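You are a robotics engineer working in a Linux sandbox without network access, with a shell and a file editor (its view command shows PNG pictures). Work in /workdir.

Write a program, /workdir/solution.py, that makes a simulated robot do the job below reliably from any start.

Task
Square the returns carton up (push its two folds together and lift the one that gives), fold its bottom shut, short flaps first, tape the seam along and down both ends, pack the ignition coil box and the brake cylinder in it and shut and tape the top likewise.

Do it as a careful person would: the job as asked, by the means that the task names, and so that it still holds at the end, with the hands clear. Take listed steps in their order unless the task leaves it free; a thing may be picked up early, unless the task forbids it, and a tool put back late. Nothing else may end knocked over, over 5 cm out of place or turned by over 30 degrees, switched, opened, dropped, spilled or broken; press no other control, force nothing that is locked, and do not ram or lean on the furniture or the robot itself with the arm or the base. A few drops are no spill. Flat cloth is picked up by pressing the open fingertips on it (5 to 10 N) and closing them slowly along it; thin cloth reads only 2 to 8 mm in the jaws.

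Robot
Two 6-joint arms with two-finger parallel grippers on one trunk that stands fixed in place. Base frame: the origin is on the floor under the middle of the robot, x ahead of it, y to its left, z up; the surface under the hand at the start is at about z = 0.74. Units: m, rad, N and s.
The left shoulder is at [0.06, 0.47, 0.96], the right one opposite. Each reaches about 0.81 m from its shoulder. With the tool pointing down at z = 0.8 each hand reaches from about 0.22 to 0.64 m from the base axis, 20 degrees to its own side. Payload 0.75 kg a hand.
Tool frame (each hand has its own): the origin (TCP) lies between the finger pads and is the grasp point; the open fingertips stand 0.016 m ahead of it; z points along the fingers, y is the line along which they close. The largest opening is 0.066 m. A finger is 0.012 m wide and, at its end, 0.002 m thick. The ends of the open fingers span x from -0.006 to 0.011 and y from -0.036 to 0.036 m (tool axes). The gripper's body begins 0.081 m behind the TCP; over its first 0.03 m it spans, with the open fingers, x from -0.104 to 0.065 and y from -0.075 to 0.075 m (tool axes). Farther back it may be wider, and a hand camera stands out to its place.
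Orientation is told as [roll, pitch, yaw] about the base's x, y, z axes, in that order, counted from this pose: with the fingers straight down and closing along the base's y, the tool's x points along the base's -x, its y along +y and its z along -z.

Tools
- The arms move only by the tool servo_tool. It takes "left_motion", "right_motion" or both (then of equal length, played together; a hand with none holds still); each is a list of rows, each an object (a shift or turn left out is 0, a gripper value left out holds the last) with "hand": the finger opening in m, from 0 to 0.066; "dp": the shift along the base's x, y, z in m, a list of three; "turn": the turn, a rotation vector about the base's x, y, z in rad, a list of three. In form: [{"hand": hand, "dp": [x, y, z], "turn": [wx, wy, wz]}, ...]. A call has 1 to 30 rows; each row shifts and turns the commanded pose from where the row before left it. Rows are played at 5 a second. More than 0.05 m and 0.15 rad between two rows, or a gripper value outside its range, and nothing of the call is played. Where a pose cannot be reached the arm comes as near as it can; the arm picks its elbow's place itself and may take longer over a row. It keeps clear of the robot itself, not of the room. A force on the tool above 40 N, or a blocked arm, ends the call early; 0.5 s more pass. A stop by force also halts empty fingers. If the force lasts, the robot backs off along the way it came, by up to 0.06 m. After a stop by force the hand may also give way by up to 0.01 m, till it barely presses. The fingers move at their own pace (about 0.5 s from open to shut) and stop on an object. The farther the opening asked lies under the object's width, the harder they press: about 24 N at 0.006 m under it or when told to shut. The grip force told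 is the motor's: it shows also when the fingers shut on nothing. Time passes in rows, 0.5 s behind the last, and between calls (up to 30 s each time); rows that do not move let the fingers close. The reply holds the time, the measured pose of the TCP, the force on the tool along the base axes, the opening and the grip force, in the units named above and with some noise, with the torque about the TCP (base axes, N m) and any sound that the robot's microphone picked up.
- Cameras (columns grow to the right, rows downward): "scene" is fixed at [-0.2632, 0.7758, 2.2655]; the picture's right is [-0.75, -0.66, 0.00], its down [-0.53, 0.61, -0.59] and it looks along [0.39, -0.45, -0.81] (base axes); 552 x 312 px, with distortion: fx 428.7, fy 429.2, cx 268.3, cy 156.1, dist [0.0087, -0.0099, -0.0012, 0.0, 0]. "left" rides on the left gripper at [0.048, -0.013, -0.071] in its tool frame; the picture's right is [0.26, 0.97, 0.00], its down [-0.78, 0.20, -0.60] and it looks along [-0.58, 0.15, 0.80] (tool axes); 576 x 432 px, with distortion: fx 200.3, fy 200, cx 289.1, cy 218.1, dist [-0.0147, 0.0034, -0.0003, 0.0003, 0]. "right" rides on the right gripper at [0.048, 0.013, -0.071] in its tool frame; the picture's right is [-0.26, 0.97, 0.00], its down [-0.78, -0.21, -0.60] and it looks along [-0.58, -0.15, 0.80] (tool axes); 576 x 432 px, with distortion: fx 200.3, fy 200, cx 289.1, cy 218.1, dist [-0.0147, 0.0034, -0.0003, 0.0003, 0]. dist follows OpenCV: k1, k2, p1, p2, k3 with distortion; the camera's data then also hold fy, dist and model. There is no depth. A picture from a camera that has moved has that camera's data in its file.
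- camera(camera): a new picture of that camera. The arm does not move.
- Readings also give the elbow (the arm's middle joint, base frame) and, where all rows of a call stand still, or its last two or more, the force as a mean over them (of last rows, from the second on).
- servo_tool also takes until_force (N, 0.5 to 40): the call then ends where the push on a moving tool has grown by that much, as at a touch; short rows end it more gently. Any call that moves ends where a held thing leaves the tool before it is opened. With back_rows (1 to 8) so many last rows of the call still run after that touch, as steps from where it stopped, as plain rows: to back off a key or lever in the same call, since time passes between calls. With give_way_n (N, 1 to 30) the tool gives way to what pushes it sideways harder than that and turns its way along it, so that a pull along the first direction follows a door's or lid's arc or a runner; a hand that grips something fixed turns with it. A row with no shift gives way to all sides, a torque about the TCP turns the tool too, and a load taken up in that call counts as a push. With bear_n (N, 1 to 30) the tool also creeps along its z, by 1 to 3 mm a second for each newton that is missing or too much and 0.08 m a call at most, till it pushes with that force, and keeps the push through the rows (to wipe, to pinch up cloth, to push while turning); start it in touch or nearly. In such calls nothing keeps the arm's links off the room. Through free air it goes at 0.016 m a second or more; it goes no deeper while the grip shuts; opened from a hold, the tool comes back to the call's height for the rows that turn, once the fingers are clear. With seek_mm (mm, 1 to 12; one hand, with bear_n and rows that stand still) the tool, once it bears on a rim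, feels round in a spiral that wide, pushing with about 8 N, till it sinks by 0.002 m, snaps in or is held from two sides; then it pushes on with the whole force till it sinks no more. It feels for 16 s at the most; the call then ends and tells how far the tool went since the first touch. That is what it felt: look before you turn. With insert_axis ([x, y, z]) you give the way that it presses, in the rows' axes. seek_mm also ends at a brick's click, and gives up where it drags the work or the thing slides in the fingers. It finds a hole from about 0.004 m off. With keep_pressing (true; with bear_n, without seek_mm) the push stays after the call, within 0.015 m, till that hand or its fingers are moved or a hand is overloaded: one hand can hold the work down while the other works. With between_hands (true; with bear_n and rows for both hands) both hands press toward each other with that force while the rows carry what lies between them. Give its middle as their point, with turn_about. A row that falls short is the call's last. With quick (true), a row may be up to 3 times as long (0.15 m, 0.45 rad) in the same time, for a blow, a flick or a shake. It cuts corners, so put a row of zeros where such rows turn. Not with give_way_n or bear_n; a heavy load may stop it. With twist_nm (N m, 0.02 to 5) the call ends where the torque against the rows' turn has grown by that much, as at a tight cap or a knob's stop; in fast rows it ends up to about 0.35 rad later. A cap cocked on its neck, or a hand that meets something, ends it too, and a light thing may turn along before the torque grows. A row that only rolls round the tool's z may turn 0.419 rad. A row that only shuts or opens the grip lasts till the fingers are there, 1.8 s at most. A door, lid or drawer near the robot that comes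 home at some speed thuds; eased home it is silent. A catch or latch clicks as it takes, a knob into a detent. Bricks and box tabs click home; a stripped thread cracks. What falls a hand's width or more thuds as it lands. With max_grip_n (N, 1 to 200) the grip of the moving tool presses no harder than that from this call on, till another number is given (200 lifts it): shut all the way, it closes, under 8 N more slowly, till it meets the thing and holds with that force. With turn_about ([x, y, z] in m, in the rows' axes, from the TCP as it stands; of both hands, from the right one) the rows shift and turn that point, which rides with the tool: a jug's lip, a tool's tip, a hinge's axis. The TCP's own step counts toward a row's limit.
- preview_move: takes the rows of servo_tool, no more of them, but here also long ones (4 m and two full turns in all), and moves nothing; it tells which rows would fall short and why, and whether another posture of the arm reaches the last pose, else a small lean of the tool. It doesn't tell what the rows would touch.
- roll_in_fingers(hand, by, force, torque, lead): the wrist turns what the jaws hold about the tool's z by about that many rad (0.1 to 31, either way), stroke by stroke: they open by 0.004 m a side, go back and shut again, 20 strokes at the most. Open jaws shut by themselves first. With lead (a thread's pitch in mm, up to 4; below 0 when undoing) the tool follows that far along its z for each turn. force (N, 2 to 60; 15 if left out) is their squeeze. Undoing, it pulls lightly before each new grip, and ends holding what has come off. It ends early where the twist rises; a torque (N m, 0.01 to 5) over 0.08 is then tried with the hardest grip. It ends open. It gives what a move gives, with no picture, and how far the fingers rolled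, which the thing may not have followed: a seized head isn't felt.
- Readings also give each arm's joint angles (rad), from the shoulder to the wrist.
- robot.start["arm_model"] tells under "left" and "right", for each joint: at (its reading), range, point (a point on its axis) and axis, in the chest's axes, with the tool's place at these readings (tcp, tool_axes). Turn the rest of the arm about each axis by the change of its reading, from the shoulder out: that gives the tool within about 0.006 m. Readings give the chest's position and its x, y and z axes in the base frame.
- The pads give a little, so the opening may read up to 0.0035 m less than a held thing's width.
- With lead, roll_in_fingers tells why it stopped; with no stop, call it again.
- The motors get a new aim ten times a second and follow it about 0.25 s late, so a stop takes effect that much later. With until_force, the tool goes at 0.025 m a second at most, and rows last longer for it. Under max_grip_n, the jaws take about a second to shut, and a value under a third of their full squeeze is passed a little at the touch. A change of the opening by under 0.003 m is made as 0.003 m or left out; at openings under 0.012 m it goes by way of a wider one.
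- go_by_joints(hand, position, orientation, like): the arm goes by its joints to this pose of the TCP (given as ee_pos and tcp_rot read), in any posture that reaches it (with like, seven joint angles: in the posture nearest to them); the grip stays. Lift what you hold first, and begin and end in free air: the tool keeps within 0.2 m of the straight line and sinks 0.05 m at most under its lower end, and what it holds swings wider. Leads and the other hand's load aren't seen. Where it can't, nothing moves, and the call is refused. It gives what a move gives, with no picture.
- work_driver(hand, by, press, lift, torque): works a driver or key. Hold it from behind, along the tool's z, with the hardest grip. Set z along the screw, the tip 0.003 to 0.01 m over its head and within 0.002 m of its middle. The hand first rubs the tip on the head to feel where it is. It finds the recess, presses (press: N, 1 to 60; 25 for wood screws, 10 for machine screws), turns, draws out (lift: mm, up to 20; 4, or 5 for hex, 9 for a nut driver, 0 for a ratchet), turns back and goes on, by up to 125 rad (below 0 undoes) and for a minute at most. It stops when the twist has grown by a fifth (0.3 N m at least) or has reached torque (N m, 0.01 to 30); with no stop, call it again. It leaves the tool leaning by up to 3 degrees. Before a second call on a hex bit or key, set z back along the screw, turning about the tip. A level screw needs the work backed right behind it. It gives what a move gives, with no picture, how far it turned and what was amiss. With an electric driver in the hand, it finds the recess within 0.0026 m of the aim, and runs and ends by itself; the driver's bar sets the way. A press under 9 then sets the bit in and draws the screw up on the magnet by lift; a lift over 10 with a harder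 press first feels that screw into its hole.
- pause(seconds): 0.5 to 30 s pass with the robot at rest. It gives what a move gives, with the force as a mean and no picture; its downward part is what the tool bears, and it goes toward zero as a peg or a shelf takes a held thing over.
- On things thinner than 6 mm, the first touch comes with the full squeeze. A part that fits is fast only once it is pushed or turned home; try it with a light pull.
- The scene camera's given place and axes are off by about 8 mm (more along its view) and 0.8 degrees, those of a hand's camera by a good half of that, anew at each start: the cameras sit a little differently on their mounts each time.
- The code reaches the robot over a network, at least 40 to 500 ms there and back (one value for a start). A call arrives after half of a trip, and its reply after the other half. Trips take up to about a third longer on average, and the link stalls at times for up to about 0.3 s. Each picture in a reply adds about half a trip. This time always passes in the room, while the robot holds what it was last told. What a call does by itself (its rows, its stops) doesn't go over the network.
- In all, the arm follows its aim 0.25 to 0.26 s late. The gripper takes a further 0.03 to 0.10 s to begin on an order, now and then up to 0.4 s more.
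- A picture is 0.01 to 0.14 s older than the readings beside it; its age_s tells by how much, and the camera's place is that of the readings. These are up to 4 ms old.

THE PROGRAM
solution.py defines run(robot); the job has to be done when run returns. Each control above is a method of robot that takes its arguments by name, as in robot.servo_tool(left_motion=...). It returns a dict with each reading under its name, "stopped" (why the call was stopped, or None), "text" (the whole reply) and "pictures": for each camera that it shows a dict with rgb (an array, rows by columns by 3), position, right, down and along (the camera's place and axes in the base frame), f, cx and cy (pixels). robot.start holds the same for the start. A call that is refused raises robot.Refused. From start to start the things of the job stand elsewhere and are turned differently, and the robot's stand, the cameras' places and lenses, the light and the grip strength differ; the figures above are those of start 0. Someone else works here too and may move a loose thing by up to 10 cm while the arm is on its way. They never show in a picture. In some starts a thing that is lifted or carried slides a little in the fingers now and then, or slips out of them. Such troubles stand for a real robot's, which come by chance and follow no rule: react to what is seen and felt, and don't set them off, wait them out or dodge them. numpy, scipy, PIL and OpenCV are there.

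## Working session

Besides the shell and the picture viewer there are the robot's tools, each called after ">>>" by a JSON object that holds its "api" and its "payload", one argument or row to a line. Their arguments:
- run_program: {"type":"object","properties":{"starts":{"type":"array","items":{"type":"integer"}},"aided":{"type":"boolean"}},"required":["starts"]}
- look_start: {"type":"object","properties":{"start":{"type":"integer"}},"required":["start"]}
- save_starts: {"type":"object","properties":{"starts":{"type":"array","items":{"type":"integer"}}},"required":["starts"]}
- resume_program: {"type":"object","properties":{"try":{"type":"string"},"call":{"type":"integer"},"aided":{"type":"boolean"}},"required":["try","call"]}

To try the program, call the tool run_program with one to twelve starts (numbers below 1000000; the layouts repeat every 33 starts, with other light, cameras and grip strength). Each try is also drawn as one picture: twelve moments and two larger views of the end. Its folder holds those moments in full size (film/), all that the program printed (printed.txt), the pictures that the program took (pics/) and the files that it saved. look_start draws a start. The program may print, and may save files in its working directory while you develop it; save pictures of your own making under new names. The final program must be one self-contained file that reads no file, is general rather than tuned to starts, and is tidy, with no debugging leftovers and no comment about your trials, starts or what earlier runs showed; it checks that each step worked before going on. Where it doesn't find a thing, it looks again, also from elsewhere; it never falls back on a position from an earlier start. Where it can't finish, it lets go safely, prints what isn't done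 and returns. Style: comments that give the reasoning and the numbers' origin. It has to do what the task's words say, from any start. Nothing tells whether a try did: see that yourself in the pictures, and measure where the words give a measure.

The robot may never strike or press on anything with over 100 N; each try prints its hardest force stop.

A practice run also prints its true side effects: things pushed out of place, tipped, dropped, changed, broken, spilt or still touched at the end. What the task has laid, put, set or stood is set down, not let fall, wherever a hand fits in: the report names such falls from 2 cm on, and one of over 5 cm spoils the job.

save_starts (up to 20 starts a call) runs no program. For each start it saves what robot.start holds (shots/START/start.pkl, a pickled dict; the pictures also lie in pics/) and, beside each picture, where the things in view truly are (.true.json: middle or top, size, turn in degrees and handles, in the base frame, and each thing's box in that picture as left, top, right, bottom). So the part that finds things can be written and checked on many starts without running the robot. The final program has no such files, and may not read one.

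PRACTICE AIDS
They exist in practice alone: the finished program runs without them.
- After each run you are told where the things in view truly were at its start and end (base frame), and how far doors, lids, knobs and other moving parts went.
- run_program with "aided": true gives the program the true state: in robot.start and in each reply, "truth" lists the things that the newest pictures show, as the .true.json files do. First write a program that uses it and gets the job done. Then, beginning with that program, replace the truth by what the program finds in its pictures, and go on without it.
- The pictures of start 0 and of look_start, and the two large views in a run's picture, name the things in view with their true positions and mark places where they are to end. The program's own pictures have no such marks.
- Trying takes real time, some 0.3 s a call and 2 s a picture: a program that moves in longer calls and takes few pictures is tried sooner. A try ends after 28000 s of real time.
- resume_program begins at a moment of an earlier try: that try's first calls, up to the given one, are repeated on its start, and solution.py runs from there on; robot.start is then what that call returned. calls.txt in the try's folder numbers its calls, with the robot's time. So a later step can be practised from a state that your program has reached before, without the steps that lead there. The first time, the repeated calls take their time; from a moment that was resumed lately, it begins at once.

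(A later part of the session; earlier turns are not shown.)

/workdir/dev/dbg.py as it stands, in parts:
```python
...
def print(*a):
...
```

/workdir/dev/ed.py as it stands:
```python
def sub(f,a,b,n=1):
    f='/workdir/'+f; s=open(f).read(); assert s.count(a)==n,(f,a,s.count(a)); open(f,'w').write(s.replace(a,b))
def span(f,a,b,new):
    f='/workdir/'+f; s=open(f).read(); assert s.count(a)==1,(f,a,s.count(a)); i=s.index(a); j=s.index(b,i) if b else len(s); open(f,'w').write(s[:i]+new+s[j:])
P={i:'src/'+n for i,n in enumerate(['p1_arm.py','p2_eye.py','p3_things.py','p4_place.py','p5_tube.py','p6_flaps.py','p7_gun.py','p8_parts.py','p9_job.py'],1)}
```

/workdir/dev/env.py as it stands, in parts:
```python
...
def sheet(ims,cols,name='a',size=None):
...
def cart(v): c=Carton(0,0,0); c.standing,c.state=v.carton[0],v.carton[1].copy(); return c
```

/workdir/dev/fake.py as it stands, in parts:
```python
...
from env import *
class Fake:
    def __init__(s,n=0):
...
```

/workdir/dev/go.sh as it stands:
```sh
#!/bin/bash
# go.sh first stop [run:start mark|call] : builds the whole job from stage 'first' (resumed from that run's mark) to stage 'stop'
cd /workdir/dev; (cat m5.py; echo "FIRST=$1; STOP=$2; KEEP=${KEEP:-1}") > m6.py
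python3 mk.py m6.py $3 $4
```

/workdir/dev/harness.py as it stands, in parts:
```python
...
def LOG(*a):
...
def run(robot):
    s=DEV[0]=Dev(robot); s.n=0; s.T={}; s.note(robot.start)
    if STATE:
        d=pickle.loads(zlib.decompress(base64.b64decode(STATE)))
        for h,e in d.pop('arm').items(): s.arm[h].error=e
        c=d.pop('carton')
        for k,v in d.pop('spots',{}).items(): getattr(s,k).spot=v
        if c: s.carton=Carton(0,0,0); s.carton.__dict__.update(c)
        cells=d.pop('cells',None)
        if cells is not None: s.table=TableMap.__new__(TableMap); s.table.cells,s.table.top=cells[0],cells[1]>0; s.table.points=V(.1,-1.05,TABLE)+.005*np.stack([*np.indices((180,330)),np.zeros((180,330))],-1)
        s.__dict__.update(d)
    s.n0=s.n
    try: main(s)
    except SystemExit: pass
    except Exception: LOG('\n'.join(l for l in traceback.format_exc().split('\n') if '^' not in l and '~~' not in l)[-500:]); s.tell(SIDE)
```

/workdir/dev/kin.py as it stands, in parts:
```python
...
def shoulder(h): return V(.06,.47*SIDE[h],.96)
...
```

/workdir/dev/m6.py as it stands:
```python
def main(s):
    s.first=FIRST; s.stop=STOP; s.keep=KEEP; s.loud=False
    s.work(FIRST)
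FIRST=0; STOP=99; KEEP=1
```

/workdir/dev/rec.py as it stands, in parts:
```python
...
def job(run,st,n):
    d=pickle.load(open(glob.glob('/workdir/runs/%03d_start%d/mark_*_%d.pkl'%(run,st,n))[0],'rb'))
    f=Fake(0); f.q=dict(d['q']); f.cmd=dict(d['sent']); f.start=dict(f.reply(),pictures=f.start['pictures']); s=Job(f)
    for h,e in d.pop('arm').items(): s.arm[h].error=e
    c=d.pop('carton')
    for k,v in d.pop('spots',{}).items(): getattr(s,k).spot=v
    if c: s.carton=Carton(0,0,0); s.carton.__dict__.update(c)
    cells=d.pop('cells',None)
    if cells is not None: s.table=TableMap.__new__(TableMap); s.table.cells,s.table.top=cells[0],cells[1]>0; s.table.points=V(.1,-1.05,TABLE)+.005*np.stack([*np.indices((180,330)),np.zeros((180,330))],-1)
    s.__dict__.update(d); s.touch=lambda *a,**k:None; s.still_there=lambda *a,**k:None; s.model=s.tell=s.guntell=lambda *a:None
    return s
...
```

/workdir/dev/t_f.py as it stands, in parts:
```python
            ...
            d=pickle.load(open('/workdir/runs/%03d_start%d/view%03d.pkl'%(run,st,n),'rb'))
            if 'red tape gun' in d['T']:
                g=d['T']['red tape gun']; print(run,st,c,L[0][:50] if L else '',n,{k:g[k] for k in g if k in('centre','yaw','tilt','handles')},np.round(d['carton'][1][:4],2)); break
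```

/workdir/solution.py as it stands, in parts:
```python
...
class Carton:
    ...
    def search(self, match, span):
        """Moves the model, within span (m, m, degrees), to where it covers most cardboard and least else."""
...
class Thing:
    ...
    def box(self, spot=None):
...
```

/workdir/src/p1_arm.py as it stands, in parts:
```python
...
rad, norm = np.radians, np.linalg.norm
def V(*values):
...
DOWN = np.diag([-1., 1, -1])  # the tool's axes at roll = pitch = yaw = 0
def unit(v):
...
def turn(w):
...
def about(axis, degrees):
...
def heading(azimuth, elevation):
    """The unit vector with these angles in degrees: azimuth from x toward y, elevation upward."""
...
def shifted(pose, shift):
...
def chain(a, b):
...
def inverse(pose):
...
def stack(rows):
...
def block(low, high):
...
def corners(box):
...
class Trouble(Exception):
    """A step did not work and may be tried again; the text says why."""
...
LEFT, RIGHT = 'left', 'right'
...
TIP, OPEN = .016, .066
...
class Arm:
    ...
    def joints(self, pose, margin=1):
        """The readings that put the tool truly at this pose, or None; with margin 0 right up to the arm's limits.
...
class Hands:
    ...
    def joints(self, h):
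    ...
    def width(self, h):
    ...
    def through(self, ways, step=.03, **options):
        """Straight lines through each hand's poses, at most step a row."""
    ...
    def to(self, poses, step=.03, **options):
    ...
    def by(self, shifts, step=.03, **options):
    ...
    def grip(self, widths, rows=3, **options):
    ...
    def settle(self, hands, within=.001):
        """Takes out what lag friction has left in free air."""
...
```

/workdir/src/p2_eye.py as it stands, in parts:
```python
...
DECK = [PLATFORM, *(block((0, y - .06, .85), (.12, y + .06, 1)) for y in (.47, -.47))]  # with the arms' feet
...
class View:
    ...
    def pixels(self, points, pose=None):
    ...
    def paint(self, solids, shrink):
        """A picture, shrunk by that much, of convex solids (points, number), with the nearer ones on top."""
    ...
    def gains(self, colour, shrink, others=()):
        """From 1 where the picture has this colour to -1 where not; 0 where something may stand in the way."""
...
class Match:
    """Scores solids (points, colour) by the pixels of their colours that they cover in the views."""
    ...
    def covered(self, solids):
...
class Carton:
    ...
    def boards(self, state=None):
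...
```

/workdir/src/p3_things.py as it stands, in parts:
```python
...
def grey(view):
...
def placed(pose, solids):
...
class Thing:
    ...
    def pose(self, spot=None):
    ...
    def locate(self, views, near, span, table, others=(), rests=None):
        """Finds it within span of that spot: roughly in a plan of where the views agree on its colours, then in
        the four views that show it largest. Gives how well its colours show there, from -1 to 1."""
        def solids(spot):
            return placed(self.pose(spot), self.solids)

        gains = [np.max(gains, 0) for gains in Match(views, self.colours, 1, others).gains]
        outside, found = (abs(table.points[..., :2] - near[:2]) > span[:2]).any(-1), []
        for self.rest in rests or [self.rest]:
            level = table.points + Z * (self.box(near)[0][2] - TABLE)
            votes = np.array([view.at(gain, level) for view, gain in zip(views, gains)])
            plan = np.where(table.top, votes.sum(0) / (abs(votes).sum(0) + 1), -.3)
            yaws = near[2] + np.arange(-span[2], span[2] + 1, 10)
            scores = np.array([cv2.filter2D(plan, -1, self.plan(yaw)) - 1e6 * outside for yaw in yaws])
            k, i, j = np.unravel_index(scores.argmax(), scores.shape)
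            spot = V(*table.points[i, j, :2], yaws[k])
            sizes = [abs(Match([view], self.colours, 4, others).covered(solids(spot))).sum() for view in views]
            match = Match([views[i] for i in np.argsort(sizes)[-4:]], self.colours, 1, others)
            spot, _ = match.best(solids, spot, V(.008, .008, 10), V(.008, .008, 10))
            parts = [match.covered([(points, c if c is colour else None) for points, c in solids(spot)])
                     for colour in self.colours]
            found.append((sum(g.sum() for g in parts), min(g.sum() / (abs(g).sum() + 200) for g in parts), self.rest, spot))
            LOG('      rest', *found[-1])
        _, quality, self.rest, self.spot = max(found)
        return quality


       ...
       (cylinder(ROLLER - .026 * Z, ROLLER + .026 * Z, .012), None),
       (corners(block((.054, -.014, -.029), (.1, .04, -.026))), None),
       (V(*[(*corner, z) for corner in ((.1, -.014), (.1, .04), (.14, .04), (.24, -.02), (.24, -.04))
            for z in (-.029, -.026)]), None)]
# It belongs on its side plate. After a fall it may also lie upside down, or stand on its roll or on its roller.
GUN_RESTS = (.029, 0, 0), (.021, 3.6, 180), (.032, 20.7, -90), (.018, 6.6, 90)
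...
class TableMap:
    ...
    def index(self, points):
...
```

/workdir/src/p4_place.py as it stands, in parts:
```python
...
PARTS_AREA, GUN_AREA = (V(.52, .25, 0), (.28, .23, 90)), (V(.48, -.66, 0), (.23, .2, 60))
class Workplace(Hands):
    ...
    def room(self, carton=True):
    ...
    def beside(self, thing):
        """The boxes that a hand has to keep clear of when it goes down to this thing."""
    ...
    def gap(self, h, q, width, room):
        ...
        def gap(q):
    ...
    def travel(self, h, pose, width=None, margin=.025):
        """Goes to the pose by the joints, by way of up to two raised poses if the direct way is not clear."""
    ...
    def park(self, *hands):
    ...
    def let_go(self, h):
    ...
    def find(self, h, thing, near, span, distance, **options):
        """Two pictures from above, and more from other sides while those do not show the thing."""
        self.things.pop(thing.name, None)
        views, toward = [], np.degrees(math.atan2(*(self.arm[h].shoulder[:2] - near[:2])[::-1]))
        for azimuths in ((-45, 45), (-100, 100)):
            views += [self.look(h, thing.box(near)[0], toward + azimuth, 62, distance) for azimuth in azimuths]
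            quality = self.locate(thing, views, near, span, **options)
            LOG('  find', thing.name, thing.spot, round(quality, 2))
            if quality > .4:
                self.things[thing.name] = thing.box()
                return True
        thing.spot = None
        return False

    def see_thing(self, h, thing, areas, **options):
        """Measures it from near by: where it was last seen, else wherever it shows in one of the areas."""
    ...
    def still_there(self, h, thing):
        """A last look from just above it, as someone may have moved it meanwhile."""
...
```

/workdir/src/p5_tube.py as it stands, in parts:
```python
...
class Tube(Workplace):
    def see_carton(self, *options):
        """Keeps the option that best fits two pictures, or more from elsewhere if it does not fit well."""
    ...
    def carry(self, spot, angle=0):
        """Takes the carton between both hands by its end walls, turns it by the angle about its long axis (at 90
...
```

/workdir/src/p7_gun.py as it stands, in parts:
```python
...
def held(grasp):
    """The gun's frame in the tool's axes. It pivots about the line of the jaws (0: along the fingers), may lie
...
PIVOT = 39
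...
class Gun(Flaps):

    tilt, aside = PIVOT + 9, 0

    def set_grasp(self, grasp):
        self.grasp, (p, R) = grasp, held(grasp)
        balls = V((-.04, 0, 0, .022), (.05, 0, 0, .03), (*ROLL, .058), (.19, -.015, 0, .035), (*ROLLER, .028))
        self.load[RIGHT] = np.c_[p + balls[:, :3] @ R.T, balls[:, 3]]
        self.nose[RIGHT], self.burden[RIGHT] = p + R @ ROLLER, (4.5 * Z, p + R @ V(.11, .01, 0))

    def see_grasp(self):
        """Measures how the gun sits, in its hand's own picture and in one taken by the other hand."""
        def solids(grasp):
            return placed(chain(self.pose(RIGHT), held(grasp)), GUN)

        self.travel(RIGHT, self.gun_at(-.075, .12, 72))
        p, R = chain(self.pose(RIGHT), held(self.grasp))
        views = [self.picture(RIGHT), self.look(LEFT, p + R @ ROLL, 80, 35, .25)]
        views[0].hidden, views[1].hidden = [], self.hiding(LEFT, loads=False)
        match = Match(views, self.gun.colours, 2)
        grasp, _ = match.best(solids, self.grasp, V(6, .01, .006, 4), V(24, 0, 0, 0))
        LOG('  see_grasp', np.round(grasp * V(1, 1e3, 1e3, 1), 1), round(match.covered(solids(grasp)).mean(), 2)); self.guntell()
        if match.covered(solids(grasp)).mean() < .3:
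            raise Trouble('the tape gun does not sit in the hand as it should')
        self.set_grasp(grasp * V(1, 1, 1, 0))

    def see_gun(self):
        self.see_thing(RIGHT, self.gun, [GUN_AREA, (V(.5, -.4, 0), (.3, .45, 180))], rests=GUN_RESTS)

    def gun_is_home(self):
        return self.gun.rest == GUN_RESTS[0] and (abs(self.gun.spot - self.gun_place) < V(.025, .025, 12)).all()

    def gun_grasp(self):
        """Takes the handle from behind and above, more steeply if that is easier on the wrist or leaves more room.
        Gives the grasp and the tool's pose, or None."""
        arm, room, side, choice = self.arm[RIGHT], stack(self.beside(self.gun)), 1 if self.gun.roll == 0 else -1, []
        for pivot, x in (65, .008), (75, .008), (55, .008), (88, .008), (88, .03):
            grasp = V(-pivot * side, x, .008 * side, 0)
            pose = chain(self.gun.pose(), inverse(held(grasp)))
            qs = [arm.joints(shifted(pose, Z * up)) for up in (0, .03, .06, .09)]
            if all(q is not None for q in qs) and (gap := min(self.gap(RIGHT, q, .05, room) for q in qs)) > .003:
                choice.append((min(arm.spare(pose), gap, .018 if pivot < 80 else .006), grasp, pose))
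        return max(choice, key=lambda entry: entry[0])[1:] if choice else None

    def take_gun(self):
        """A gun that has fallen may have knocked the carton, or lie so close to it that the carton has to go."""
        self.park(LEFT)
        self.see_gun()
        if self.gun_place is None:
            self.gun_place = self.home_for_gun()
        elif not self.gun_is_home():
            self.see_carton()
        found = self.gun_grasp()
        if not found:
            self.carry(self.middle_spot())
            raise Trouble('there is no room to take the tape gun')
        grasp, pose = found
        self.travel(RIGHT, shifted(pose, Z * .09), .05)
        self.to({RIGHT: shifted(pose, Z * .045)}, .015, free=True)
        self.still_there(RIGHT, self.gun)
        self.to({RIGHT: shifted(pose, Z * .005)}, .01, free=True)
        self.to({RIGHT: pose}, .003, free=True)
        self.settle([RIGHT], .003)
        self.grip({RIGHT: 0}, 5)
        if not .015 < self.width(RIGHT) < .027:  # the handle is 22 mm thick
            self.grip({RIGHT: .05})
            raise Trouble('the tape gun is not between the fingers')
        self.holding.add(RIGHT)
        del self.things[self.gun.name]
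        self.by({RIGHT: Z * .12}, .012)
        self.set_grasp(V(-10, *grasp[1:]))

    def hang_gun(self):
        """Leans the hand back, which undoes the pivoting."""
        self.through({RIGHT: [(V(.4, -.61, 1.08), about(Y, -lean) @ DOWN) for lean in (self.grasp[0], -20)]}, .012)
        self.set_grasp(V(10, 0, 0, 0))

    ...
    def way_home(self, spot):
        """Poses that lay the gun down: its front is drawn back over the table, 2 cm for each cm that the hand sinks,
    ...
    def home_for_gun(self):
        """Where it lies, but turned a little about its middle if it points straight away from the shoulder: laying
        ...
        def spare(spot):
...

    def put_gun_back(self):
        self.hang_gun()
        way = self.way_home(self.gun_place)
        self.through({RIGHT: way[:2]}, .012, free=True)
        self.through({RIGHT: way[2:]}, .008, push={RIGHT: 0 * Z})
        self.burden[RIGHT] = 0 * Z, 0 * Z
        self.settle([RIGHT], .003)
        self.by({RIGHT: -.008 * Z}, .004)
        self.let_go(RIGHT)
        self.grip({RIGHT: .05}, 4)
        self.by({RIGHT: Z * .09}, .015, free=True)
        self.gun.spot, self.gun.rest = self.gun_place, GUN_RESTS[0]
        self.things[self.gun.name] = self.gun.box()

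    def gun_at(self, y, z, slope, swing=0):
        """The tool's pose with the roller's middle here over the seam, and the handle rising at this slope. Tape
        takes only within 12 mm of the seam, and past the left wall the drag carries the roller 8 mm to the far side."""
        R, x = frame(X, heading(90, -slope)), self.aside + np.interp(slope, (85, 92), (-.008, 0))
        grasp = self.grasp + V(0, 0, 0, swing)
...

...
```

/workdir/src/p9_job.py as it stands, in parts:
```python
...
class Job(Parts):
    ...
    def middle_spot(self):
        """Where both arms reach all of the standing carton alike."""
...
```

```bash
cd /workdir/dev && cat > t_i.py <<'EOF'
from rec import *
ims=[]
s=job(101,55,303); s.things.pop('tape gun',None); g=s.gun; g.rest=GUN_RESTS[1]; g.spot=V(.477,-.142,-97)
for run,st,n,spot in [(101,55,n,g.spot) for n in (313,329,331,333)]+[(96,19,n,V(.452,-.465,-16+9.6)) for n in [n for n in lst(96,19,'find') if n>791][4:6]]:
    v=ld(run,st,n); g.spot=spot; others=[*DECK,*v.things.values(),*zip(*cart(v).boards())]; m=Match([v],g.colours,1,others); so=placed(g.pose(),g.solids)
    print(n,[ (int(x.sum()),int(abs(x).sum())) for x in [m.covered([(p,c if c is col else None) for p,c in so]) for col in g.colours]])
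    pic=v.paint([(p,m.numbers.get(c,1)) for p,c in so],1); uv=v.pixels(g.box()[0][None])[0].astype(int); 
    a=v.rgb[:,:,::-1].copy(); b=a.copy(); b[pic==1]=(128,128,128)
    for i in (0,1):
        G=m.gains[0][i]; k=pic==i+2; b[k]=np.stack([0*G+100*i,np.maximum(G,0)*255,np.maximum(-G,0)*255],-1)[k]
    c=np.uint8(np.dstack([np.clip(grey(v),-1,1)*127+128]*3))
    for im in (a,b,c): ims.append(cv2.getRectSubPix(im,(200,150),(float(np.clip(uv[0],100,476)),float(np.clip(uv[1],75,350)))))
sheet(ims[::3]+ims[1::3]+ims[2::3],6,size=(280,210))
EOF
python3 t_i.py
```

```text
313 [(-91, 95), (1039, 1701)]
329 [(213, 309), (10, 462)]
331 [(0, 0), (-271, 271)]
333 [(86, 307), (0, 438)]
807 [(883, 2676), (-432, 957)]
809 [(902, 2173), (-1080, 2707)]
```

View /workdir/view/a.png

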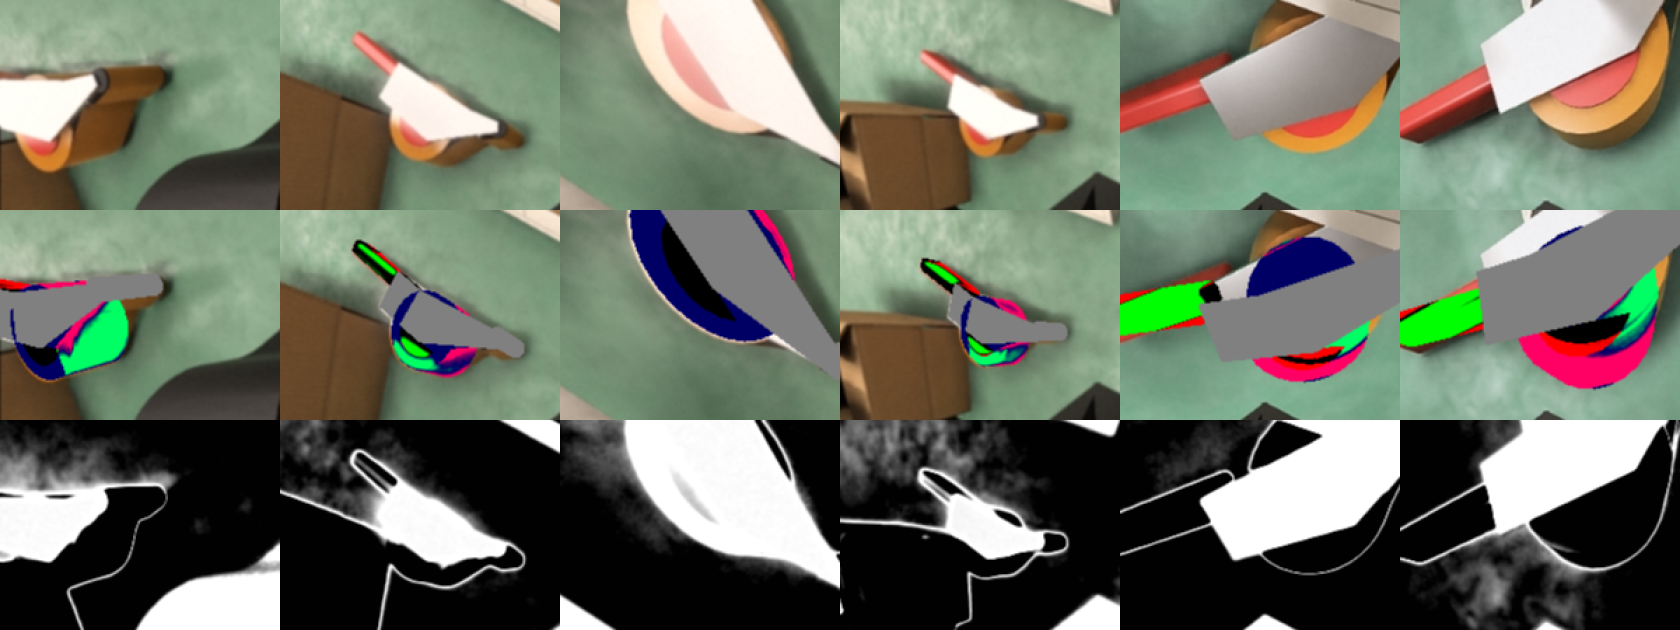

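```bash
cd /workdir/dev && cat > t_j.py <<'EOF'
import os; os.environ['Q']='1'
from rec import *
import multiprocessing as mp
def one(a):
    run,st=a; out=[]
    ms=sorted(int(f.split('_')[-1][:-4]) for f in glob.glob('/workdir/runs/%03d_start%d/mark_*'%(run,st))); s=job(run,st,ms[-1])
    ns=lst(run,st,'find'); vs=[ld(run,st,n) for n in ns]; k=[i for i in range(len(ns)-1) if vs[i].hand=='right' and vs[i+1].hand=='right' and ns[i+1]-ns[i]<=3 and 'red tape gun' in vs[i].T][::2][:4]
    for i in k:
        v=vs[i]; t=v.T['red tape gun']; s.things=dict(v.things); s.things.pop('tape gun',None); s.carton=cart(v); h=t['handles'][0]
        d=V(*t['centre'])-h; yaw=np.degrees(math.atan2(d[1],d[0]))-(10.4 if t['tilt']<45 else -10.4 if t['tilt']>135 else 0)
        q=s.locate(s.gun,vs[i:i+2],V(h[0],h[1],yaw),(.1,.1,30),rests=GUN_RESTS); r=GUN_RESTS.index(s.gun.rest)
        o='%d_%d #%d tilt%d rest%d q%.2f e%s'%(run,st,ns[i],t['tilt'],r,q,np.round((s.gun.spot-V(h[0],h[1],yaw))*V(1e3,1e3,1)).astype(int))
        s.things['tape gun']=(*s.gun.box()[:2],s.gun.box()[2]+.03)
        q=s.locate(s.gun,vs[i:i+2],V(.5,-.4,0),(.3,.45,180),rests=GUN_RESTS); out.append(o+' ghost %.2f'%q)
    return ' | '.join(out)
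with mp.Pool(6) as p: print('\n'.join(p.map(one,[(101,s) for s in (28,5,25,44,59,29,54,55)]+[(96,19),(98,16),(98,18),(97,8)])))
EOF
nproc; python3 t_j.py | sed -E 's/ +/ /g; s/\| [0-9]+_[0-9]+/|/g'; python3 - <<'EOF'
from ed import *
span(P[3],"       (corners(block((.054, -.014, -.029)","# It belongs on its side","""       *((V(*[(x, np.interp(x, (.054, .14, .24), edge), z) for x in stretch for z in (-.029, -.026)
              for edge in ((-.014, -.026, -.04), (.04, .04, -.02))]), grey)
         for stretch in ((.054, .08), (.08, .14, .18), (.18, .24)))]  # handle, roll, its hub, roller and side plate
""")
sub(P[7],"match = Match(views, self.gun.colours, 2)","match = Match(views, [red, orange], 2)")
sub(P[3],"""            found.append((sum(g.sum() for g in parts), min(g.sum() / (abs(g).sum() + 200) for g in parts), self.rest, spot))
""","""            shares = [g.sum() / (abs(g).sum() + 200) for g in (np.hstack(parts), *parts)]
            found.append((np.hstack(parts).sum(), min(shares[0], min(shares) + .4), self.rest, spot))
""")
EOF
echo; python3 t_j.py | sed -E 's/ +/ /g; s/\| [0-9]+_[0-9]+/|/g'
```

```text
2
101_28 #529 tilt0 rest0 q0.75 e[3 2 0] ghost 0.00 | #858 tilt0 rest0 q0.75 e[3 2 0] ghost 0.00 | #973 tilt0 rest0 q0.75 e[4 3 0] ghost 0.00
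101_5 #286 tilt0 rest0 q0.75 e[-1 -2 0] ghost 0.00 | #652 tilt0 rest0 q0.75 e[ 0 -2 0] ghost 0.00 | #753 tilt0 rest0 q0.74 e[-1 -2 0] ghost 0.00
101_25 #290 tilt0 rest0 q0.87 e[ -5 -10 0] ghost 0.00 | #636 tilt0 rest0 q0.88 e[ -4 -10 1] ghost 0.00 | #774 tilt0 rest0 q0.87 e[ -4 -10 1] ghost 0.00
101_44 #319 tilt0 rest0 q0.82 e[-6 -3 0] ghost 0.00 | #706 tilt0 rest0 q0.81 e[-6 -4 0] ghost 0.00 | #830 tilt0 rest0 q0.81 e[-6 -4 1] ghost 0.00
101_59 #318 tilt0 rest0 q0.85 e[-7 -2 0] ghost 0.00 | #430 tilt0 rest0 q0.78 e[-7 -4 0] ghost 0.00 | #502 tilt0 rest0 q0.82 e[-6 -2 0] ghost 0.00 | #897 tilt0 rest0 q0.85 e[-7 -1 0] ghost 0.00
101_29 #290 tilt0 rest0 q0.77 e[ 0 -5 0] ghost 0.00 | #423 tilt0 rest0 q0.74 e[ 0 -5 0] ghost 0.00 | #485 tilt90 rest3 q0.00 e[-19 6 -22] ghost 0.00 | #489 tilt90 rest2 q0.80 e[-4 0 1] ghost 0.00
101_54 #300 tilt0 rest0 q0.85 e[-3 -4 0] ghost 0.00 | #351 tilt90 rest2 q0.00 e[-50 6 14] ghost 0.00 | #357 tilt90 rest3 q-0.02 e[ 30 -21 -10] ghost 0.00 | #365 tilt90 rest2 q0.84 e[ 1 -6 -1] ghost 0.00
101_55 #281 tilt0 rest0 q0.87 e[-3 -2 1] ghost 0.00 | #327 tilt176 rest1 q0.09 e[-3 5 1] ghost 0.00 | #331 tilt176 rest1 q-0.19 e[-5 4 1] ghost 0.00 | #350 tilt176 rest1 q0.07 e[-3 6 1] ghost 0.00
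96_19 #315 tilt0 rest0 q0.85 e[ 7 -1 1] ghost 0.00 | #715 tilt0 rest0 q0.85 e[ 7 -2 1] ghost 0.00 | #801 tilt176 rest1 q0.57 e[ 8 -1 2] ghost 0.00 | #805 tilt176 rest1 q0.66 e[8 0 1] ghost 0.00
98_16 #436 tilt0 rest0 q0.86 e[-9 -2 1] ghost 0.00 | #521 tilt0 rest0 q0.41 e[-6 -1 1] ghost 0.00 | #527 tilt0 rest0 q0.43 e[-8 -5 1] ghost 0.00 | #533 tilt0 rest0 q0.66 e[-22 7 8] ghost -0.01
98_18 #289 tilt0 rest0 q0.88 e[3 0 0] ghost 0.00 | #634 tilt0 rest0 q0.89 e[3 0 0] ghost 0.00 | #735 tilt0 rest0 q0.79 e[4 1 0] ghost 0.00
97_8 #296 tilt0 rest0 q0.68 e[10 6 1] ghost 0.00 | #327 tilt0 rest0 q0.88 e[10 4 1] ghost 0.00 | #661 tilt0 rest0 q0.65 e[10 5 1] ghost 0.00 | #746 tilt0 rest0 q0.91 e[10 2 1] ghost 0.00

101_28 #529 tilt0 rest0 q0.04 e[3 3 0] ghost -0.15 | #858 tilt0 rest0 q0.10 e[4 2 0] ghost -0.19 | #973 tilt0 rest0 q0.11 e[4 3 0] ghost -0.43
101_5 #286 tilt0 rest0 q0.22 e[-1 -2 1] ghost -0.26 | #652 tilt0 rest0 q0.22 e[ 0 -1 0] ghost -0.47 | #753 tilt0 rest0 q0.23 e[ 0 -1 0] ghost -0.30
101_25 #290 tilt0 rest0 q0.54 e[ -4 -10 0] ghost -0.51 | #636 tilt0 rest0 q0.50 e[ -4 -10 1] ghost -0.54 | #774 tilt0 rest0 q0.57 e[ -4 -10 0] ghost -0.43
101_44 #319 tilt0 rest0 q0.20 e[-5 -3 0] ghost -0.39 | #706 tilt0 rest0 q0.17 e[-6 -4 1] ghost -0.45 | #830 tilt0 rest0 q0.15 e[-6 -4 1] ghost -0.46
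101_59 #318 tilt0 rest0 q0.61 e[-7 -1 0] ghost -0.23 | #430 tilt0 rest0 q0.03 e[-7 -3 -1] ghost -0.31 | #502 tilt0 rest0 q0.53 e[-6 -2 0] ghost -0.38 | #897 tilt0 rest0 q0.54 e[-6 -1 0] ghost -0.26
101_29 #290 tilt0 rest0 q0.54 e[ 0 -5 0] ghost -0.18 | #423 tilt0 rest0 q0.53 e[ 0 -5 0] ghost 0.05 | #485 tilt90 rest3 q0.40 e[-18 4 -19] ghost 0.00 | #489 tilt90 rest2 q0.40 e[-3 0 0] ghost -0.15
101_54 #300 tilt0 rest0 q0.22 e[-3 -4 0] ghost -0.51 | #351 tilt90 rest2 q0.35 e[-57 4 17] ghost -0.46 | #357 tilt90 rest3 q0.04 e[ 16 -16 -6] ghost -0.24 | #365 tilt90 rest2 q0.37 e[ 0 -5 1] ghost -0.35
101_55 #281 tilt0 rest0 q0.43 e[-3 -2 1] ghost -0.55 | #327 tilt176 rest1 q0.47 e[-2 3 0] ghost -0.37 | #331 tilt176 rest1 q0.23 e[-7 1 1] ghost 0.27 | #350 tilt176 rest1 q0.44 e[-3 3 1] ghost -0.32
96_19 #315 tilt0 rest0 q0.42 e[ 8 -1 1] ghost -0.26 | #715 tilt0 rest0 q0.35 e[ 7 -1 1] ghost 0.00 | #801 tilt176 rest1 q0.85 e[10 -1 1] ghost -0.55 | #805 tilt176 rest1 q0.87 e[8 1 1] ghost 0.37
98_16 #436 tilt0 rest0 q0.64 e[-9 -2 0] ghost -0.26 | #521 tilt0 rest0 q0.42 e[-5 -3 0] ghost -0.15 | #527 tilt0 rest0 q0.41 e[-7 -6 1] ghost -0.32 | #533 tilt0 rest0 q0.57 e[-3 -4 -1] ghost 0.32
98_18 #289 tilt0 rest0 q0.40 e[3 0 0] ghost -0.50 | #634 tilt0 rest0 q0.40 e[4 0 0] ghost -0.53 | #735 tilt0 rest0 q0.30 e[4 1 0] ghost -0.01
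97_8 #296 tilt0 rest0 q0.11 e[10 6 1] ghost 0.03 | #327 tilt0 rest0 q0.35 e[10 4 1] ghost 0.16 | #661 tilt0 rest0 q0.18 e[10 5 1] ghost 0.00 | #746 tilt0 rest0 q-0.10 e[10 2 2] ghost 0.00
```

```bash
cd /workdir/dev && python3 - <<'EOF'
from ed import *
span(P[3],"       *((V(*[(x, np.interp","# It belongs on its side","""       *((V(*[(x, np.interp(x, (.054, .14, .24), edge), z) for x in stretch for edge in ((-.014, -.026, -.04), (.04, .04, -.02))]), face)
         for stretch in ((.054, .08), (.08, .14, .18), (.18, .24)) for z, face in ((-.029, grey), (-.027, None)))]
""")
sub(P[3],"""            shares = [g.sum() / (abs(g).sum() + 200) for g in (np.hstack(parts), *parts)]
            found.append((np.hstack(parts).sum(), min(shares[0], min(shares) + .4), self.rest, spot))
""","""            shares = [g.sum() / (abs(g).sum() + 200) for g in parts]
            found.append((np.hstack(parts).sum(), np.median(shares), self.rest, spot))
""")
sub(P[4],"""        thing.spot = None
        return False""","""        if quality < .15:  # else it is worth a closer look
            thing.spot = None
        return False""")
EOF
python3 t_j.py | sed -E 's/ +/ /g; s/\| [0-9]+_[0-9]+/|/g; s/tilt0 rest0//g'
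```

```text
101_28 #529  q0.72 e[3 3 0] ghost -0.31 | #858  q0.72 e[3 2 0] ghost 0.00 | #973  q0.72 e[4 3 0] ghost -0.41
101_5 #286  q0.71 e[-1 -2 1] ghost -0.35 | #652  q0.71 e[ 0 -2 0] ghost -0.21 | #753  q0.71 e[ 0 -2 0] ghost -0.10
101_25 #290  q0.85 e[ -4 -10 0] ghost -0.16 | #636  q0.86 e[ -4 -10 1] ghost -0.12 | #774  q0.85 e[ -4 -10 0] ghost -0.17
101_44 #319  q0.82 e[-6 -3 0] ghost -0.23 | #706  q0.81 e[-6 -3 0] ghost -0.07 | #830  q0.81 e[-6 -4 1] ghost -0.28
101_59 #318  q0.82 e[-7 -1 0] ghost -0.06 | #430  q0.75 e[-7 -4 0] ghost -0.20 | #502  q0.82 e[-6 -2 0] ghost -0.49 | #897  q0.83 e[-6 -1 0] ghost -0.83
101_29 #290  q0.75 e[ 0 -5 0] ghost 0.00 | #423  q0.73 e[ 0 -6 0] ghost -0.23 | #485 tilt90 rest3 q0.00 e[-18 4 -19] ghost 0.00 | #489 tilt90 rest2 q0.80 e[-3 0 0] ghost 0.00
101_54 #300  q0.84 e[-3 -4 0] ghost 0.00 | #351 tilt90 rest2 q0.16 e[-49 2 14] ghost -0.36 | #357 tilt90 rest3 q-0.14 e[ 17 -19 -7] ghost -0.57 | #365 tilt90 rest2 q0.76 e[ 1 -5 1] ghost -0.39
101_55 #281  q0.84 e[-3 -1 0] ghost 0.00 | #327 tilt176 rest1 q0.52 e[-3 2 0] ghost -0.42 | #331 tilt176 rest1 q0.26 e[-8 1 2] ghost -0.04 | #350 tilt176 rest1 q0.47 e[-3 1 1] ghost -0.55
96_19 #315  q0.83 e[ 7 -1 1] ghost -0.06 | #715  q0.83 e[ 7 -1 1] ghost 0.00 | #801 tilt176 rest1 q0.89 e[ 9 -1 1] ghost -0.89 | #805 tilt176 rest1 q0.84 e[8 1 1] ghost -0.25
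98_16 #436  q0.82 e[-9 -2 0] ghost 0.00 | #521  q0.40 e[-4 -3 -1] ghost -0.52 | #527  q0.43 e[-9 -5 2] ghost -0.75 | #533  q0.65 e[-4 -4 -1] ghost 0.10
98_18 #289  q0.86 e[3 0 0] ghost -0.44 | #634  q0.87 e[3 0 0] ghost -0.25 | #735  q0.77 e[4 1 0] ghost 0.00
97_8 #296  q0.64 e[10 6 1] ghost -0.09 | #327  q0.87 e[11 4 1] ghost -0.13 | #661  q0.60 e[10 5 1] ghost 0.00 | #746  q0.91 e[10 2 1] ghost 0.00
```

```bash
cd /workdir/dev && python3 - <<'EOF'
from ed import *
span(P[7],"    def see_gun(self):","    def gun_is_home",'''    def see_gun(self):
        if self.gun.name not in self.things:  # it has slipped out of the hand, and may have knocked the carton
            self.see_carton()
        fallen = [(V(.5, y, 0), (.3, .45, 180)) for y in (-.4, -.15, -.7)]
        self.see_thing(RIGHT, self.gun, [GUN_AREA, *fallen], rests=GUN_RESTS)

''')
span(P[7],"    def gun_grasp(self):","    def hang_gun",'''    def gun_grasp(self):
        """Takes the handle from behind and above, more steeply or askew if that is easier on the wrist or leaves more
        room. Gives the grasp, by how much the gun is rolled from the way it is held for taping, and the tool's pose."""
        arm, room, (_, rise, roll), choice = self.arm[RIGHT], stack(self.beside(self.gun)), self.gun.rest, []
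        ways = (65, .008, 0), (75, .008, 0), (55, .008, 0), (88, .008, 0), (88, .03, 0), (88, .008, 9), (88, .008, -9)
        for (pivot, x, askew), twist in itertools.product(ways, (90, -90) if roll % 180 else (0,)):
            side = 1 if roll == twist else -1
            grasp = V(-(pivot + rise) * side, x, .008 * side, 0)
            pose = chain(self.gun.pose(), chain((0 * Z, about(X, -twist)), inverse(held(grasp + V(0, 0, 0, askew)))))
            qs = [arm.joints(shifted(pose, Z * up)) for up in (0, .04, .08, .12)]
            if all(q is not None for q in qs) and (gap := min(self.gap(RIGHT, q, .05, room) for q in qs)) > .003:
                choice.append((min(arm.spare(pose), gap, .018 if pivot < 80 else .006) - askew ** 2, grasp, twist, pose))
        return max(choice, key=lambda entry: entry[0])[1:] if choice else None

    def take_gun(self):
        """A gun that has fallen may lie so close to the carton that the carton has to go, or stand on edge."""
        self.park(LEFT)
        self.see_gun()
        if self.gun_place is None:
            self.gun_place = self.home_for_gun()
        found = self.gun_grasp()
        if not found:
            self.carry(self.middle_spot())
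            raise Trouble('there is no room to take the tape gun')
        grasp, twist, pose = found
        thickness = .036 if twist else .022  # of the handle
        self.travel(RIGHT, shifted(pose, Z * .09), thickness + .028)
        self.to({RIGHT: shifted(pose, Z * .045)}, .015, free=True)
        self.still_there(RIGHT, self.gun)
        self.to({RIGHT: shifted(pose, Z * .005)}, .01, free=True)
        self.to({RIGHT: pose}, .003, free=True)
        self.settle([RIGHT], .003)
        self.grip({RIGHT: 0}, 5)
        if not -.007 < self.width(RIGHT) - thickness < .005:
            self.grip({RIGHT: thickness + .028})
            raise Trouble('the tape gun is not between the fingers')
        self.holding.add(RIGHT)
        del self.things[self.gun.name]
        self.twist = twist
        self.by({RIGHT: Z * .12}, .012)
        self.set_grasp(V(-10, *grasp[1:]))
        if not self.gun_is_home():
            self.lift_out()
        if twist:
            self.put_gun_back()
            raise Trouble('the tape gun stood on edge')

    def lift_out(self):
        """Goes on up till the gun hangs straight down, so that it can be taken out from between other things."""
        (p, R), shoulder = self.aim[RIGHT], self.arm[RIGHT].shoulder
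        out = (p - shoulder)[:2]
        upright = turn(np.cross(R[:, 2], -Z)) @ R
        self.to({RIGHT: (V(*shoulder[:2] + unit(out) * min(norm(out), .52), 1.02), upright)}, .012)
        self.grip({RIGHT: 0}, 6, max_grip_n=10)
        self.grip({RIGHT: 0}, max_grip_n=200)
        self.set_grasp(V(0, 0, 0, 0))
        self.travel(RIGHT, (V(.45, -.6, 1.06), DOWN))

''')
sub(P[7],"tilt, aside = PIVOT + 9, 0","tilt, aside, twist = PIVOT + 9, 0, 0")
span(P[7],"    def put_gun_back(self):","    def gun_at",'''    def put_gun_back(self):
        """A gun that was taken on edge is tipped toward its side plate by 50 degrees, twice what overbalances it."""
        self.hang_gun()
        way = self.way_home(self.gun_place)
        self.through({RIGHT: way[:2]}, .012, free=True)
        self.through({RIGHT: way[2:]}, .008, push={RIGHT: 0 * Z})
        self.burden[RIGHT] = 0 * Z, 0 * Z
        self.settle([RIGHT], .003)
        tipped = about(heading(self.gun_place[2], 0), -50 * np.sign(self.twist))
        p, R = self.aim[RIGHT]
        self.to({RIGHT: (p + Z * (.004 if self.twist else -.008), tipped @ R)}, .008 if self.twist else .004)
        self.let_go(RIGHT)
        self.grip({RIGHT: OPEN if self.twist else .05}, 4)
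        self.by({RIGHT: tipped @ Z * .09}, .015, free=True)
        self.gun.spot, self.gun.rest = self.gun_place, GUN_RESTS[0]
        self.things[self.gun.name] = self.gun.box()

''')
sub(P[3],"            LOG('      rest', *found[-1])\n","")
sub(P[4],"LOG('  find', thing.name, thing.spot, round(quality, 2))","LOG('  find', thing.name, thing.spot, thing.rest[2], round(quality, 2))")
EOF
cat > t_g.py <<'EOF'
from rec import *
for run,st,c,spot,r in ((101,29,481,V(.492,-.258,-112),2),(101,54,341,V(.53,-.244,-98),2),(101,55,303,V(.477,-.142,-97),1),(98,16,517,V(.423,-.286,-135),0)):
    ms=sorted(int(f.split('_')[-1][:-4]) for f in glob.glob('/workdir/runs/%03d_start%d/mark_*'%(run,st))); m=[x for x in ms if x>=c-3][0]
    s=job(run,st,m); s.gun.spot,s.gun.rest=spot,GUN_RESTS[r]; s.see_gun=lambda:None; s.things['tape gun']=s.gun.box()
    if st==55: s.carton=cart(ld(101,55,327))
    f=s.gun_grasp(); print(run,st,m,s.gun_place,f and (f[0],f[1],s.arm[RIGHT].joints(f[2]).round(2)))
    w=[0]; s.width=lambda h:(.036 if r>1 else .022) if h==RIGHT else 0
    try: s.take_gun(); print('ok')
    except Trouble as e: print(e)
EOF
python3 t_g.py
```

```text
101 29 481 [ 0.5185 -0.6896  5.9725] (array([75.7  ,  0.008, -0.008,  0.   ]), 90, array([ 0.6 ,  1.04,  0.91, -0.35,  1.71, -0.57]))
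the tape gun stood on edge
101 54 341 [  0.5633  -0.6736 -32.6789] (array([85.7  ,  0.008, -0.008,  0.   ]), 90, array([ 0.55,  1.03,  0.89, -0.27,  1.52, -0.82]))
the tape gun stood on edge
101 55 303 [ 0.5187 -0.6759  0.272 ] (array([78.6  ,  0.008, -0.008,  0.   ]), 0, array([ 0.73,  1.  ,  0.95, -0.19,  1.37, -0.78]))
ok
98 16 517 [ 0.4165 -0.6904 14.4568] None
there is no room to take the tape gun
```

```bash
cd /workdir/dev && cat > mk.py <<'EOF'
"""mk.py main.py [run:start mark]...  -> solution.py ; several marks are told apart by the robot's time"""
import sys,glob,base64,zlib,py_compile,re
s=''.join(open(f).read() for f in sorted(glob.glob('/workdir/src/p[0-9]*.py')))+open('/workdir/dev/harness.py').read()+open('/workdir/dev/'+sys.argv[1]).read()
st={}
for a,b in zip(sys.argv[2::2],sys.argv[3::2]):
    r=a.split(':'); f=sorted(glob.glob('/workdir/runs/%03d_start%s/mark_%s.pkl'%(int(r[0]),r[1] if len(r)>1 else '*',('*_%s' if b.isdigit() else '%s_*')%b)))[0]
    n=f.split('_')[-1][:-4]; t=int(re.search(r'^- \w+ #%s t(\d+)'%n,open(f.rsplit('/',1)[0]+'/log.txt').read(),re.M)[1])
    st[t]=base64.b64encode(zlib.compress(open(f,'rb').read())).decode(); print('resume',f.split('/')[3],n,'t',t)
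open('/workdir/solution.py','w').write(s+'\nSTATE=%r\n'%st); py_compile.compile('/workdir/solution.py',doraise=True)
EOF
sed -i 's/python3 mk.py m6.py $3 $4/python3 mk.py m6.py "${@:3}"/' go.sh
sed -i "s/base64.b64decode(STATE)/base64.b64decode(STATE[min(STATE,key=lambda t:abs(t-robot.start['t']))])/" harness.py
cat m5.py; for r in 101_start29 101_start54 101_start55 098_start16; do grep -E '^(- |=====)' ../runs/$r/log.txt | tr '\n' ' ' | sed -E 's/ t[0-9]+//g; s/- //g' | grep -oE '.{0,60}#(481|341|303|51[0-9]).{0,40}'; done
```

```text
def main(s):
    s.first=FIRST; s.stop=STOP; s.keep=KEEP; s.loud=False
    s.work(FIRST)
e_for_taping #409 lay_strip #415 return_gun #473 return_gun #481 return_gun #511 return_gun #533 seal #5
ace_for_taping #285 lay_strip #292 lay_strip #334 lay_strip #341 lay_strip #377 lay_strip #405 ===== 12 
_taping #248 place_for_taping #266 lay_strip #273 lay_strip #303 return_gun #309 return_gun #340 return_
34 lay_strip #469 ready_gun #475 return_gun #509 return_gun #517 return_gun #564 return_gun #580 return_
```

```bash
cd /workdir/dev && ./go.sh 11 99 101:29 481 101:54 341 101:55 303 98:16 517
```

```text
resume 101_start29 481 t 1054
resume 101_start54 341 t 779
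resume 101_start55 303 t 659
resume 098_start16 517 t 1064
```

>>> {"api": "resume_program", "payload": {
  "try": "101_start55",
  "call": 303,
  "aided": true
}}

```text
start 55: the program ran to its end; ended at 1131 s after 201 calls; force stops 0; side effects: none; picture: runs/102_start55/film.png
truly, at the start (base frame, m): returns carton middle [0.402, -0.115, 0.742], turned -90.0 degrees; ignition coil box middle [0.633, 0.23, 0.767], turned -58.0 degrees; returns carton inside top [0.357, -0.115, 0.828], turned -90.0 degrees; brake cylinder middle [0.454, 0.282, 0.763], turned -35.0 degrees; returns carton left bottom flap middle [0.312, -0.08, 0.749], turned to 0.0 degrees (shut 90.0, open 0.0); returns carton front bottom flap middle [0.308, -0.115, 0.742], turned to 0.0 degrees (shut 90.0, open 0.0); returns carton left wall middle [0.402, -0.08, 0.749], turned to 2.0 degrees (shut 90.0, open 0.0); returns carton left top flap middle [0.492, -0.08, 0.749], turned to 0.0 degrees (shut 90.0, open 0.0); returns carton front top flap middle [0.496, -0.115, 0.742], turned to 0.0 degrees (shut 90.0, open 0.0); returns carton back bottom flap middle [0.308, -0.285, 0.752], turned to 0.0 degrees (shut 90.0, open 0.0); returns carton back wall middle [0.402, -0.285, 0.752], turned to 178.0 degrees (shut 90.0, open 0.0); returns carton back top flap middle [0.496, -0.285, 0.752], turned to 0.0 degrees (shut 90.0, open 0.0); carton leaflet middle [0.732, -0.2, 0.873], turned -90.0 degrees
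truly, at the end (base frame, m): returns carton middle [0.25, -0.001, 0.876], turned -89.0 degrees; ignition coil box middle [0.633, 0.23, 0.767], turned -58.0 degrees; brake cylinder middle [0.495, 0.345, 0.763], turned 12.0 degrees; returns carton right wall middle [0.339, -0.123, 0.876], turned to 88.7 degrees (shut 90.0, open 0.0); returns carton left wall middle [0.334, 0.121, 0.876], turned to 88.7 degrees (shut 90.0, open 0.0); returns carton right bottom flap middle [0.339, -0.08, 0.919], turned to 96.0 degrees (shut 90.0, open 0.0); returns carton left bottom flap middle [0.334, 0.078, 0.921], turned to 93.2 degrees (shut 90.0, open 0.0); returns carton right top flap middle [0.339, -0.123, 0.787], turned to -0.1 degrees (shut 90.0, open 0.0); returns carton left top flap middle [0.334, 0.121, 0.787], turned to 0.1 degrees (shut 90.0, open 0.0); returns carton back bottom flap middle [0.389, -0.002, 0.953], turned to 53.3 degrees (shut 90.0, open 0.0); returns carton front bottom flap middle [0.284, 0.0, 0.953], turned to 53.1 degrees (shut 90.0, open 0.0)
truly, parts that move: returns carton left bottom flap turns from 90 (shut) to 0 (open) degrees: 0 at the start, 0 to 154.2 on the way, 93.2 at the end; returns carton front bottom flap turns from 90 (shut) to 0 (open) degrees: 0 at the start, -0.9 to 90.4 on the way, 53.1 at the end; returns carton left wall turns from 90 (shut) to 0 (open) degrees: 2 at the start, 2 to 135 on the way, 88.7 at the end; returns carton left top flap turns from 90 (shut) to 0 (open) degrees: 0 at the start, 0 to 0.1 on the way, 0.1 at the end; returns carton front top flap turns from 90 (shut) to 0 (open) degrees: 0 at the start, -0.2 to 2 on the way, 0.9 at the end; returns carton back bottom flap turns from 90 (shut) to 0 (open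) degrees: 0 at the start, -1.1 to 90.4 on the way, 53.3 at the end; returns carton back wall turns from 90 (shut) to 0 (open) degrees: 178 at the start, 45 to 178 on the way, 91.3 at the end; returns carton back top flap turns from 90 (shut) to 0 (open) degrees: 0 at the start, -1 to 1.3 on the way, 0.5 at the end
Stopped, since the tape gun is not found. Not done: putting the tape gun back
```

>>> {"api": "resume_program", "payload": {
  "try": "101_start54",
  "call": 341,
  "aided": true
}}

```text
start 54: the program ran to its end; ended at 1048 s after 100 calls; force stops 0; side effects: none; picture: runs/103_start54/film.png
truly, at the start (base frame, m): returns carton middle [0.347, -0.184, 0.742], turned -66.0 degrees; ignition coil box middle [0.503, 0.188, 0.767], turned 6.0 degrees; returns carton inside top [0.307, -0.202, 0.828], turned -66.0 degrees; brake cylinder middle [0.459, 0.087, 0.763], turned 145.0 degrees; returns carton back wall middle [0.416, -0.34, 0.752], turned to 178.0 degrees (shut 90.0, open 0.0); returns carton back top flap middle [0.502, -0.302, 0.752], turned to 0.0 degrees (shut 90.0, open 0.0); returns carton left wall middle [0.333, -0.152, 0.749], turned to 2.0 degrees (shut 90.0, open 0.0); returns carton front top flap middle [0.433, -0.146, 0.742], turned to 0.0 degrees (shut 90.0, open 0.0); returns carton left top flap middle [0.416, -0.116, 0.749], turned to 0.0 degrees (shut 90.0, open 0.0); returns carton back bottom flap middle [0.33, -0.377, 0.752], turned to 0.0 degrees (shut 90.0, open 0.0); returns carton front bottom flap middle [0.261, -0.222, 0.742], turned to 0.0 degrees (shut 90.0, open 0.0); returns carton left bottom flap middle [0.251, -0.188, 0.749], turned to 0.0 degrees (shut 90.0, open 0.0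); carton leaflet middle [0.656, -0.17, 0.873], turned -83.0 degrees
truly, at the end (base frame, m): returns carton middle [0.235, -0.212, 0.876], turned -81.0 degrees; ignition coil box middle [0.503, 0.188, 0.767], turned 6.0 degrees; returns carton inside top [0.32, -0.198, 0.921], turned -81.0 degrees; returns carton right bottom flap middle [0.333, -0.276, 0.918], turned to 96.3 degrees (shut 90.0, open 0.0); returns carton right wall middle [0.34, -0.318, 0.876], turned to 89.7 degrees (shut 90.0, open 0.0); returns carton front bottom flap middle [0.277, -0.205, 0.927], turned to 90.5 degrees (shut 90.0, open 0.0); returns carton back bottom flap middle [0.364, -0.191, 0.927], turned to 90.6 degrees (shut 90.0, open 0.0); returns carton right top flap middle [0.34, -0.318, 0.787], turned to -0.0 degrees (shut 90.0, open 0.0); returns carton back wall middle [0.406, -0.185, 0.876], turned to 90.3 degrees (shut 90.0, open 0.0); returns carton left bottom flap middle [0.308, -0.12, 0.919], turned to 95.0 degrees (shut 90.0, open 0.0); returns carton front top flap middle [0.234, -0.212, 0.783], turned to -0.8 degrees (shut 90.0, open 0.0); returns carton left wall middle [0.301, -0.078, 0.876], turned to 89.7 degrees (shut 90.0, open 0.0)
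truly, parts that move: returns carton back wall turns from 90 (shut) to 0 (open) degrees: 178 at the start, 45 to 178 on the way, 90.3 at the end; returns carton back top flap turns from 90 (shut) to 0 (open) degrees: 0 at the start, -0.7 to 2.1 on the way, 2 at the end; returns carton left wall turns from 90 (shut) to 0 (open) degrees: 2 at the start, 2 to 135 on the way, 89.7 at the end; returns carton front top flap turns from 90 (shut) to 0 (open) degrees: 0 at the start, -0.9 to 1.1 on the way, -0.8 at the end; returns carton left top flap turns from 90 (shut) to 0 (open) degrees: 0 at the start, 0 to 0 on the way, 0 at the end; returns carton back bottom flap turns from 90 (shut) to 0 (open) degrees: 0 at the start, -0.1 to 90.6 on the way, 90.6 at the end; returns carton front bottom flap turns from 90 (shut) to 0 (open) degrees: 0 at the start, 0 to 90.7 on the way, 90.5 at the end; returns carton left bottom flap turns from 90 (shut) to 0 (open) degrees: 0 at the start, 0 to 155.6 on the way, 95 at the end
```

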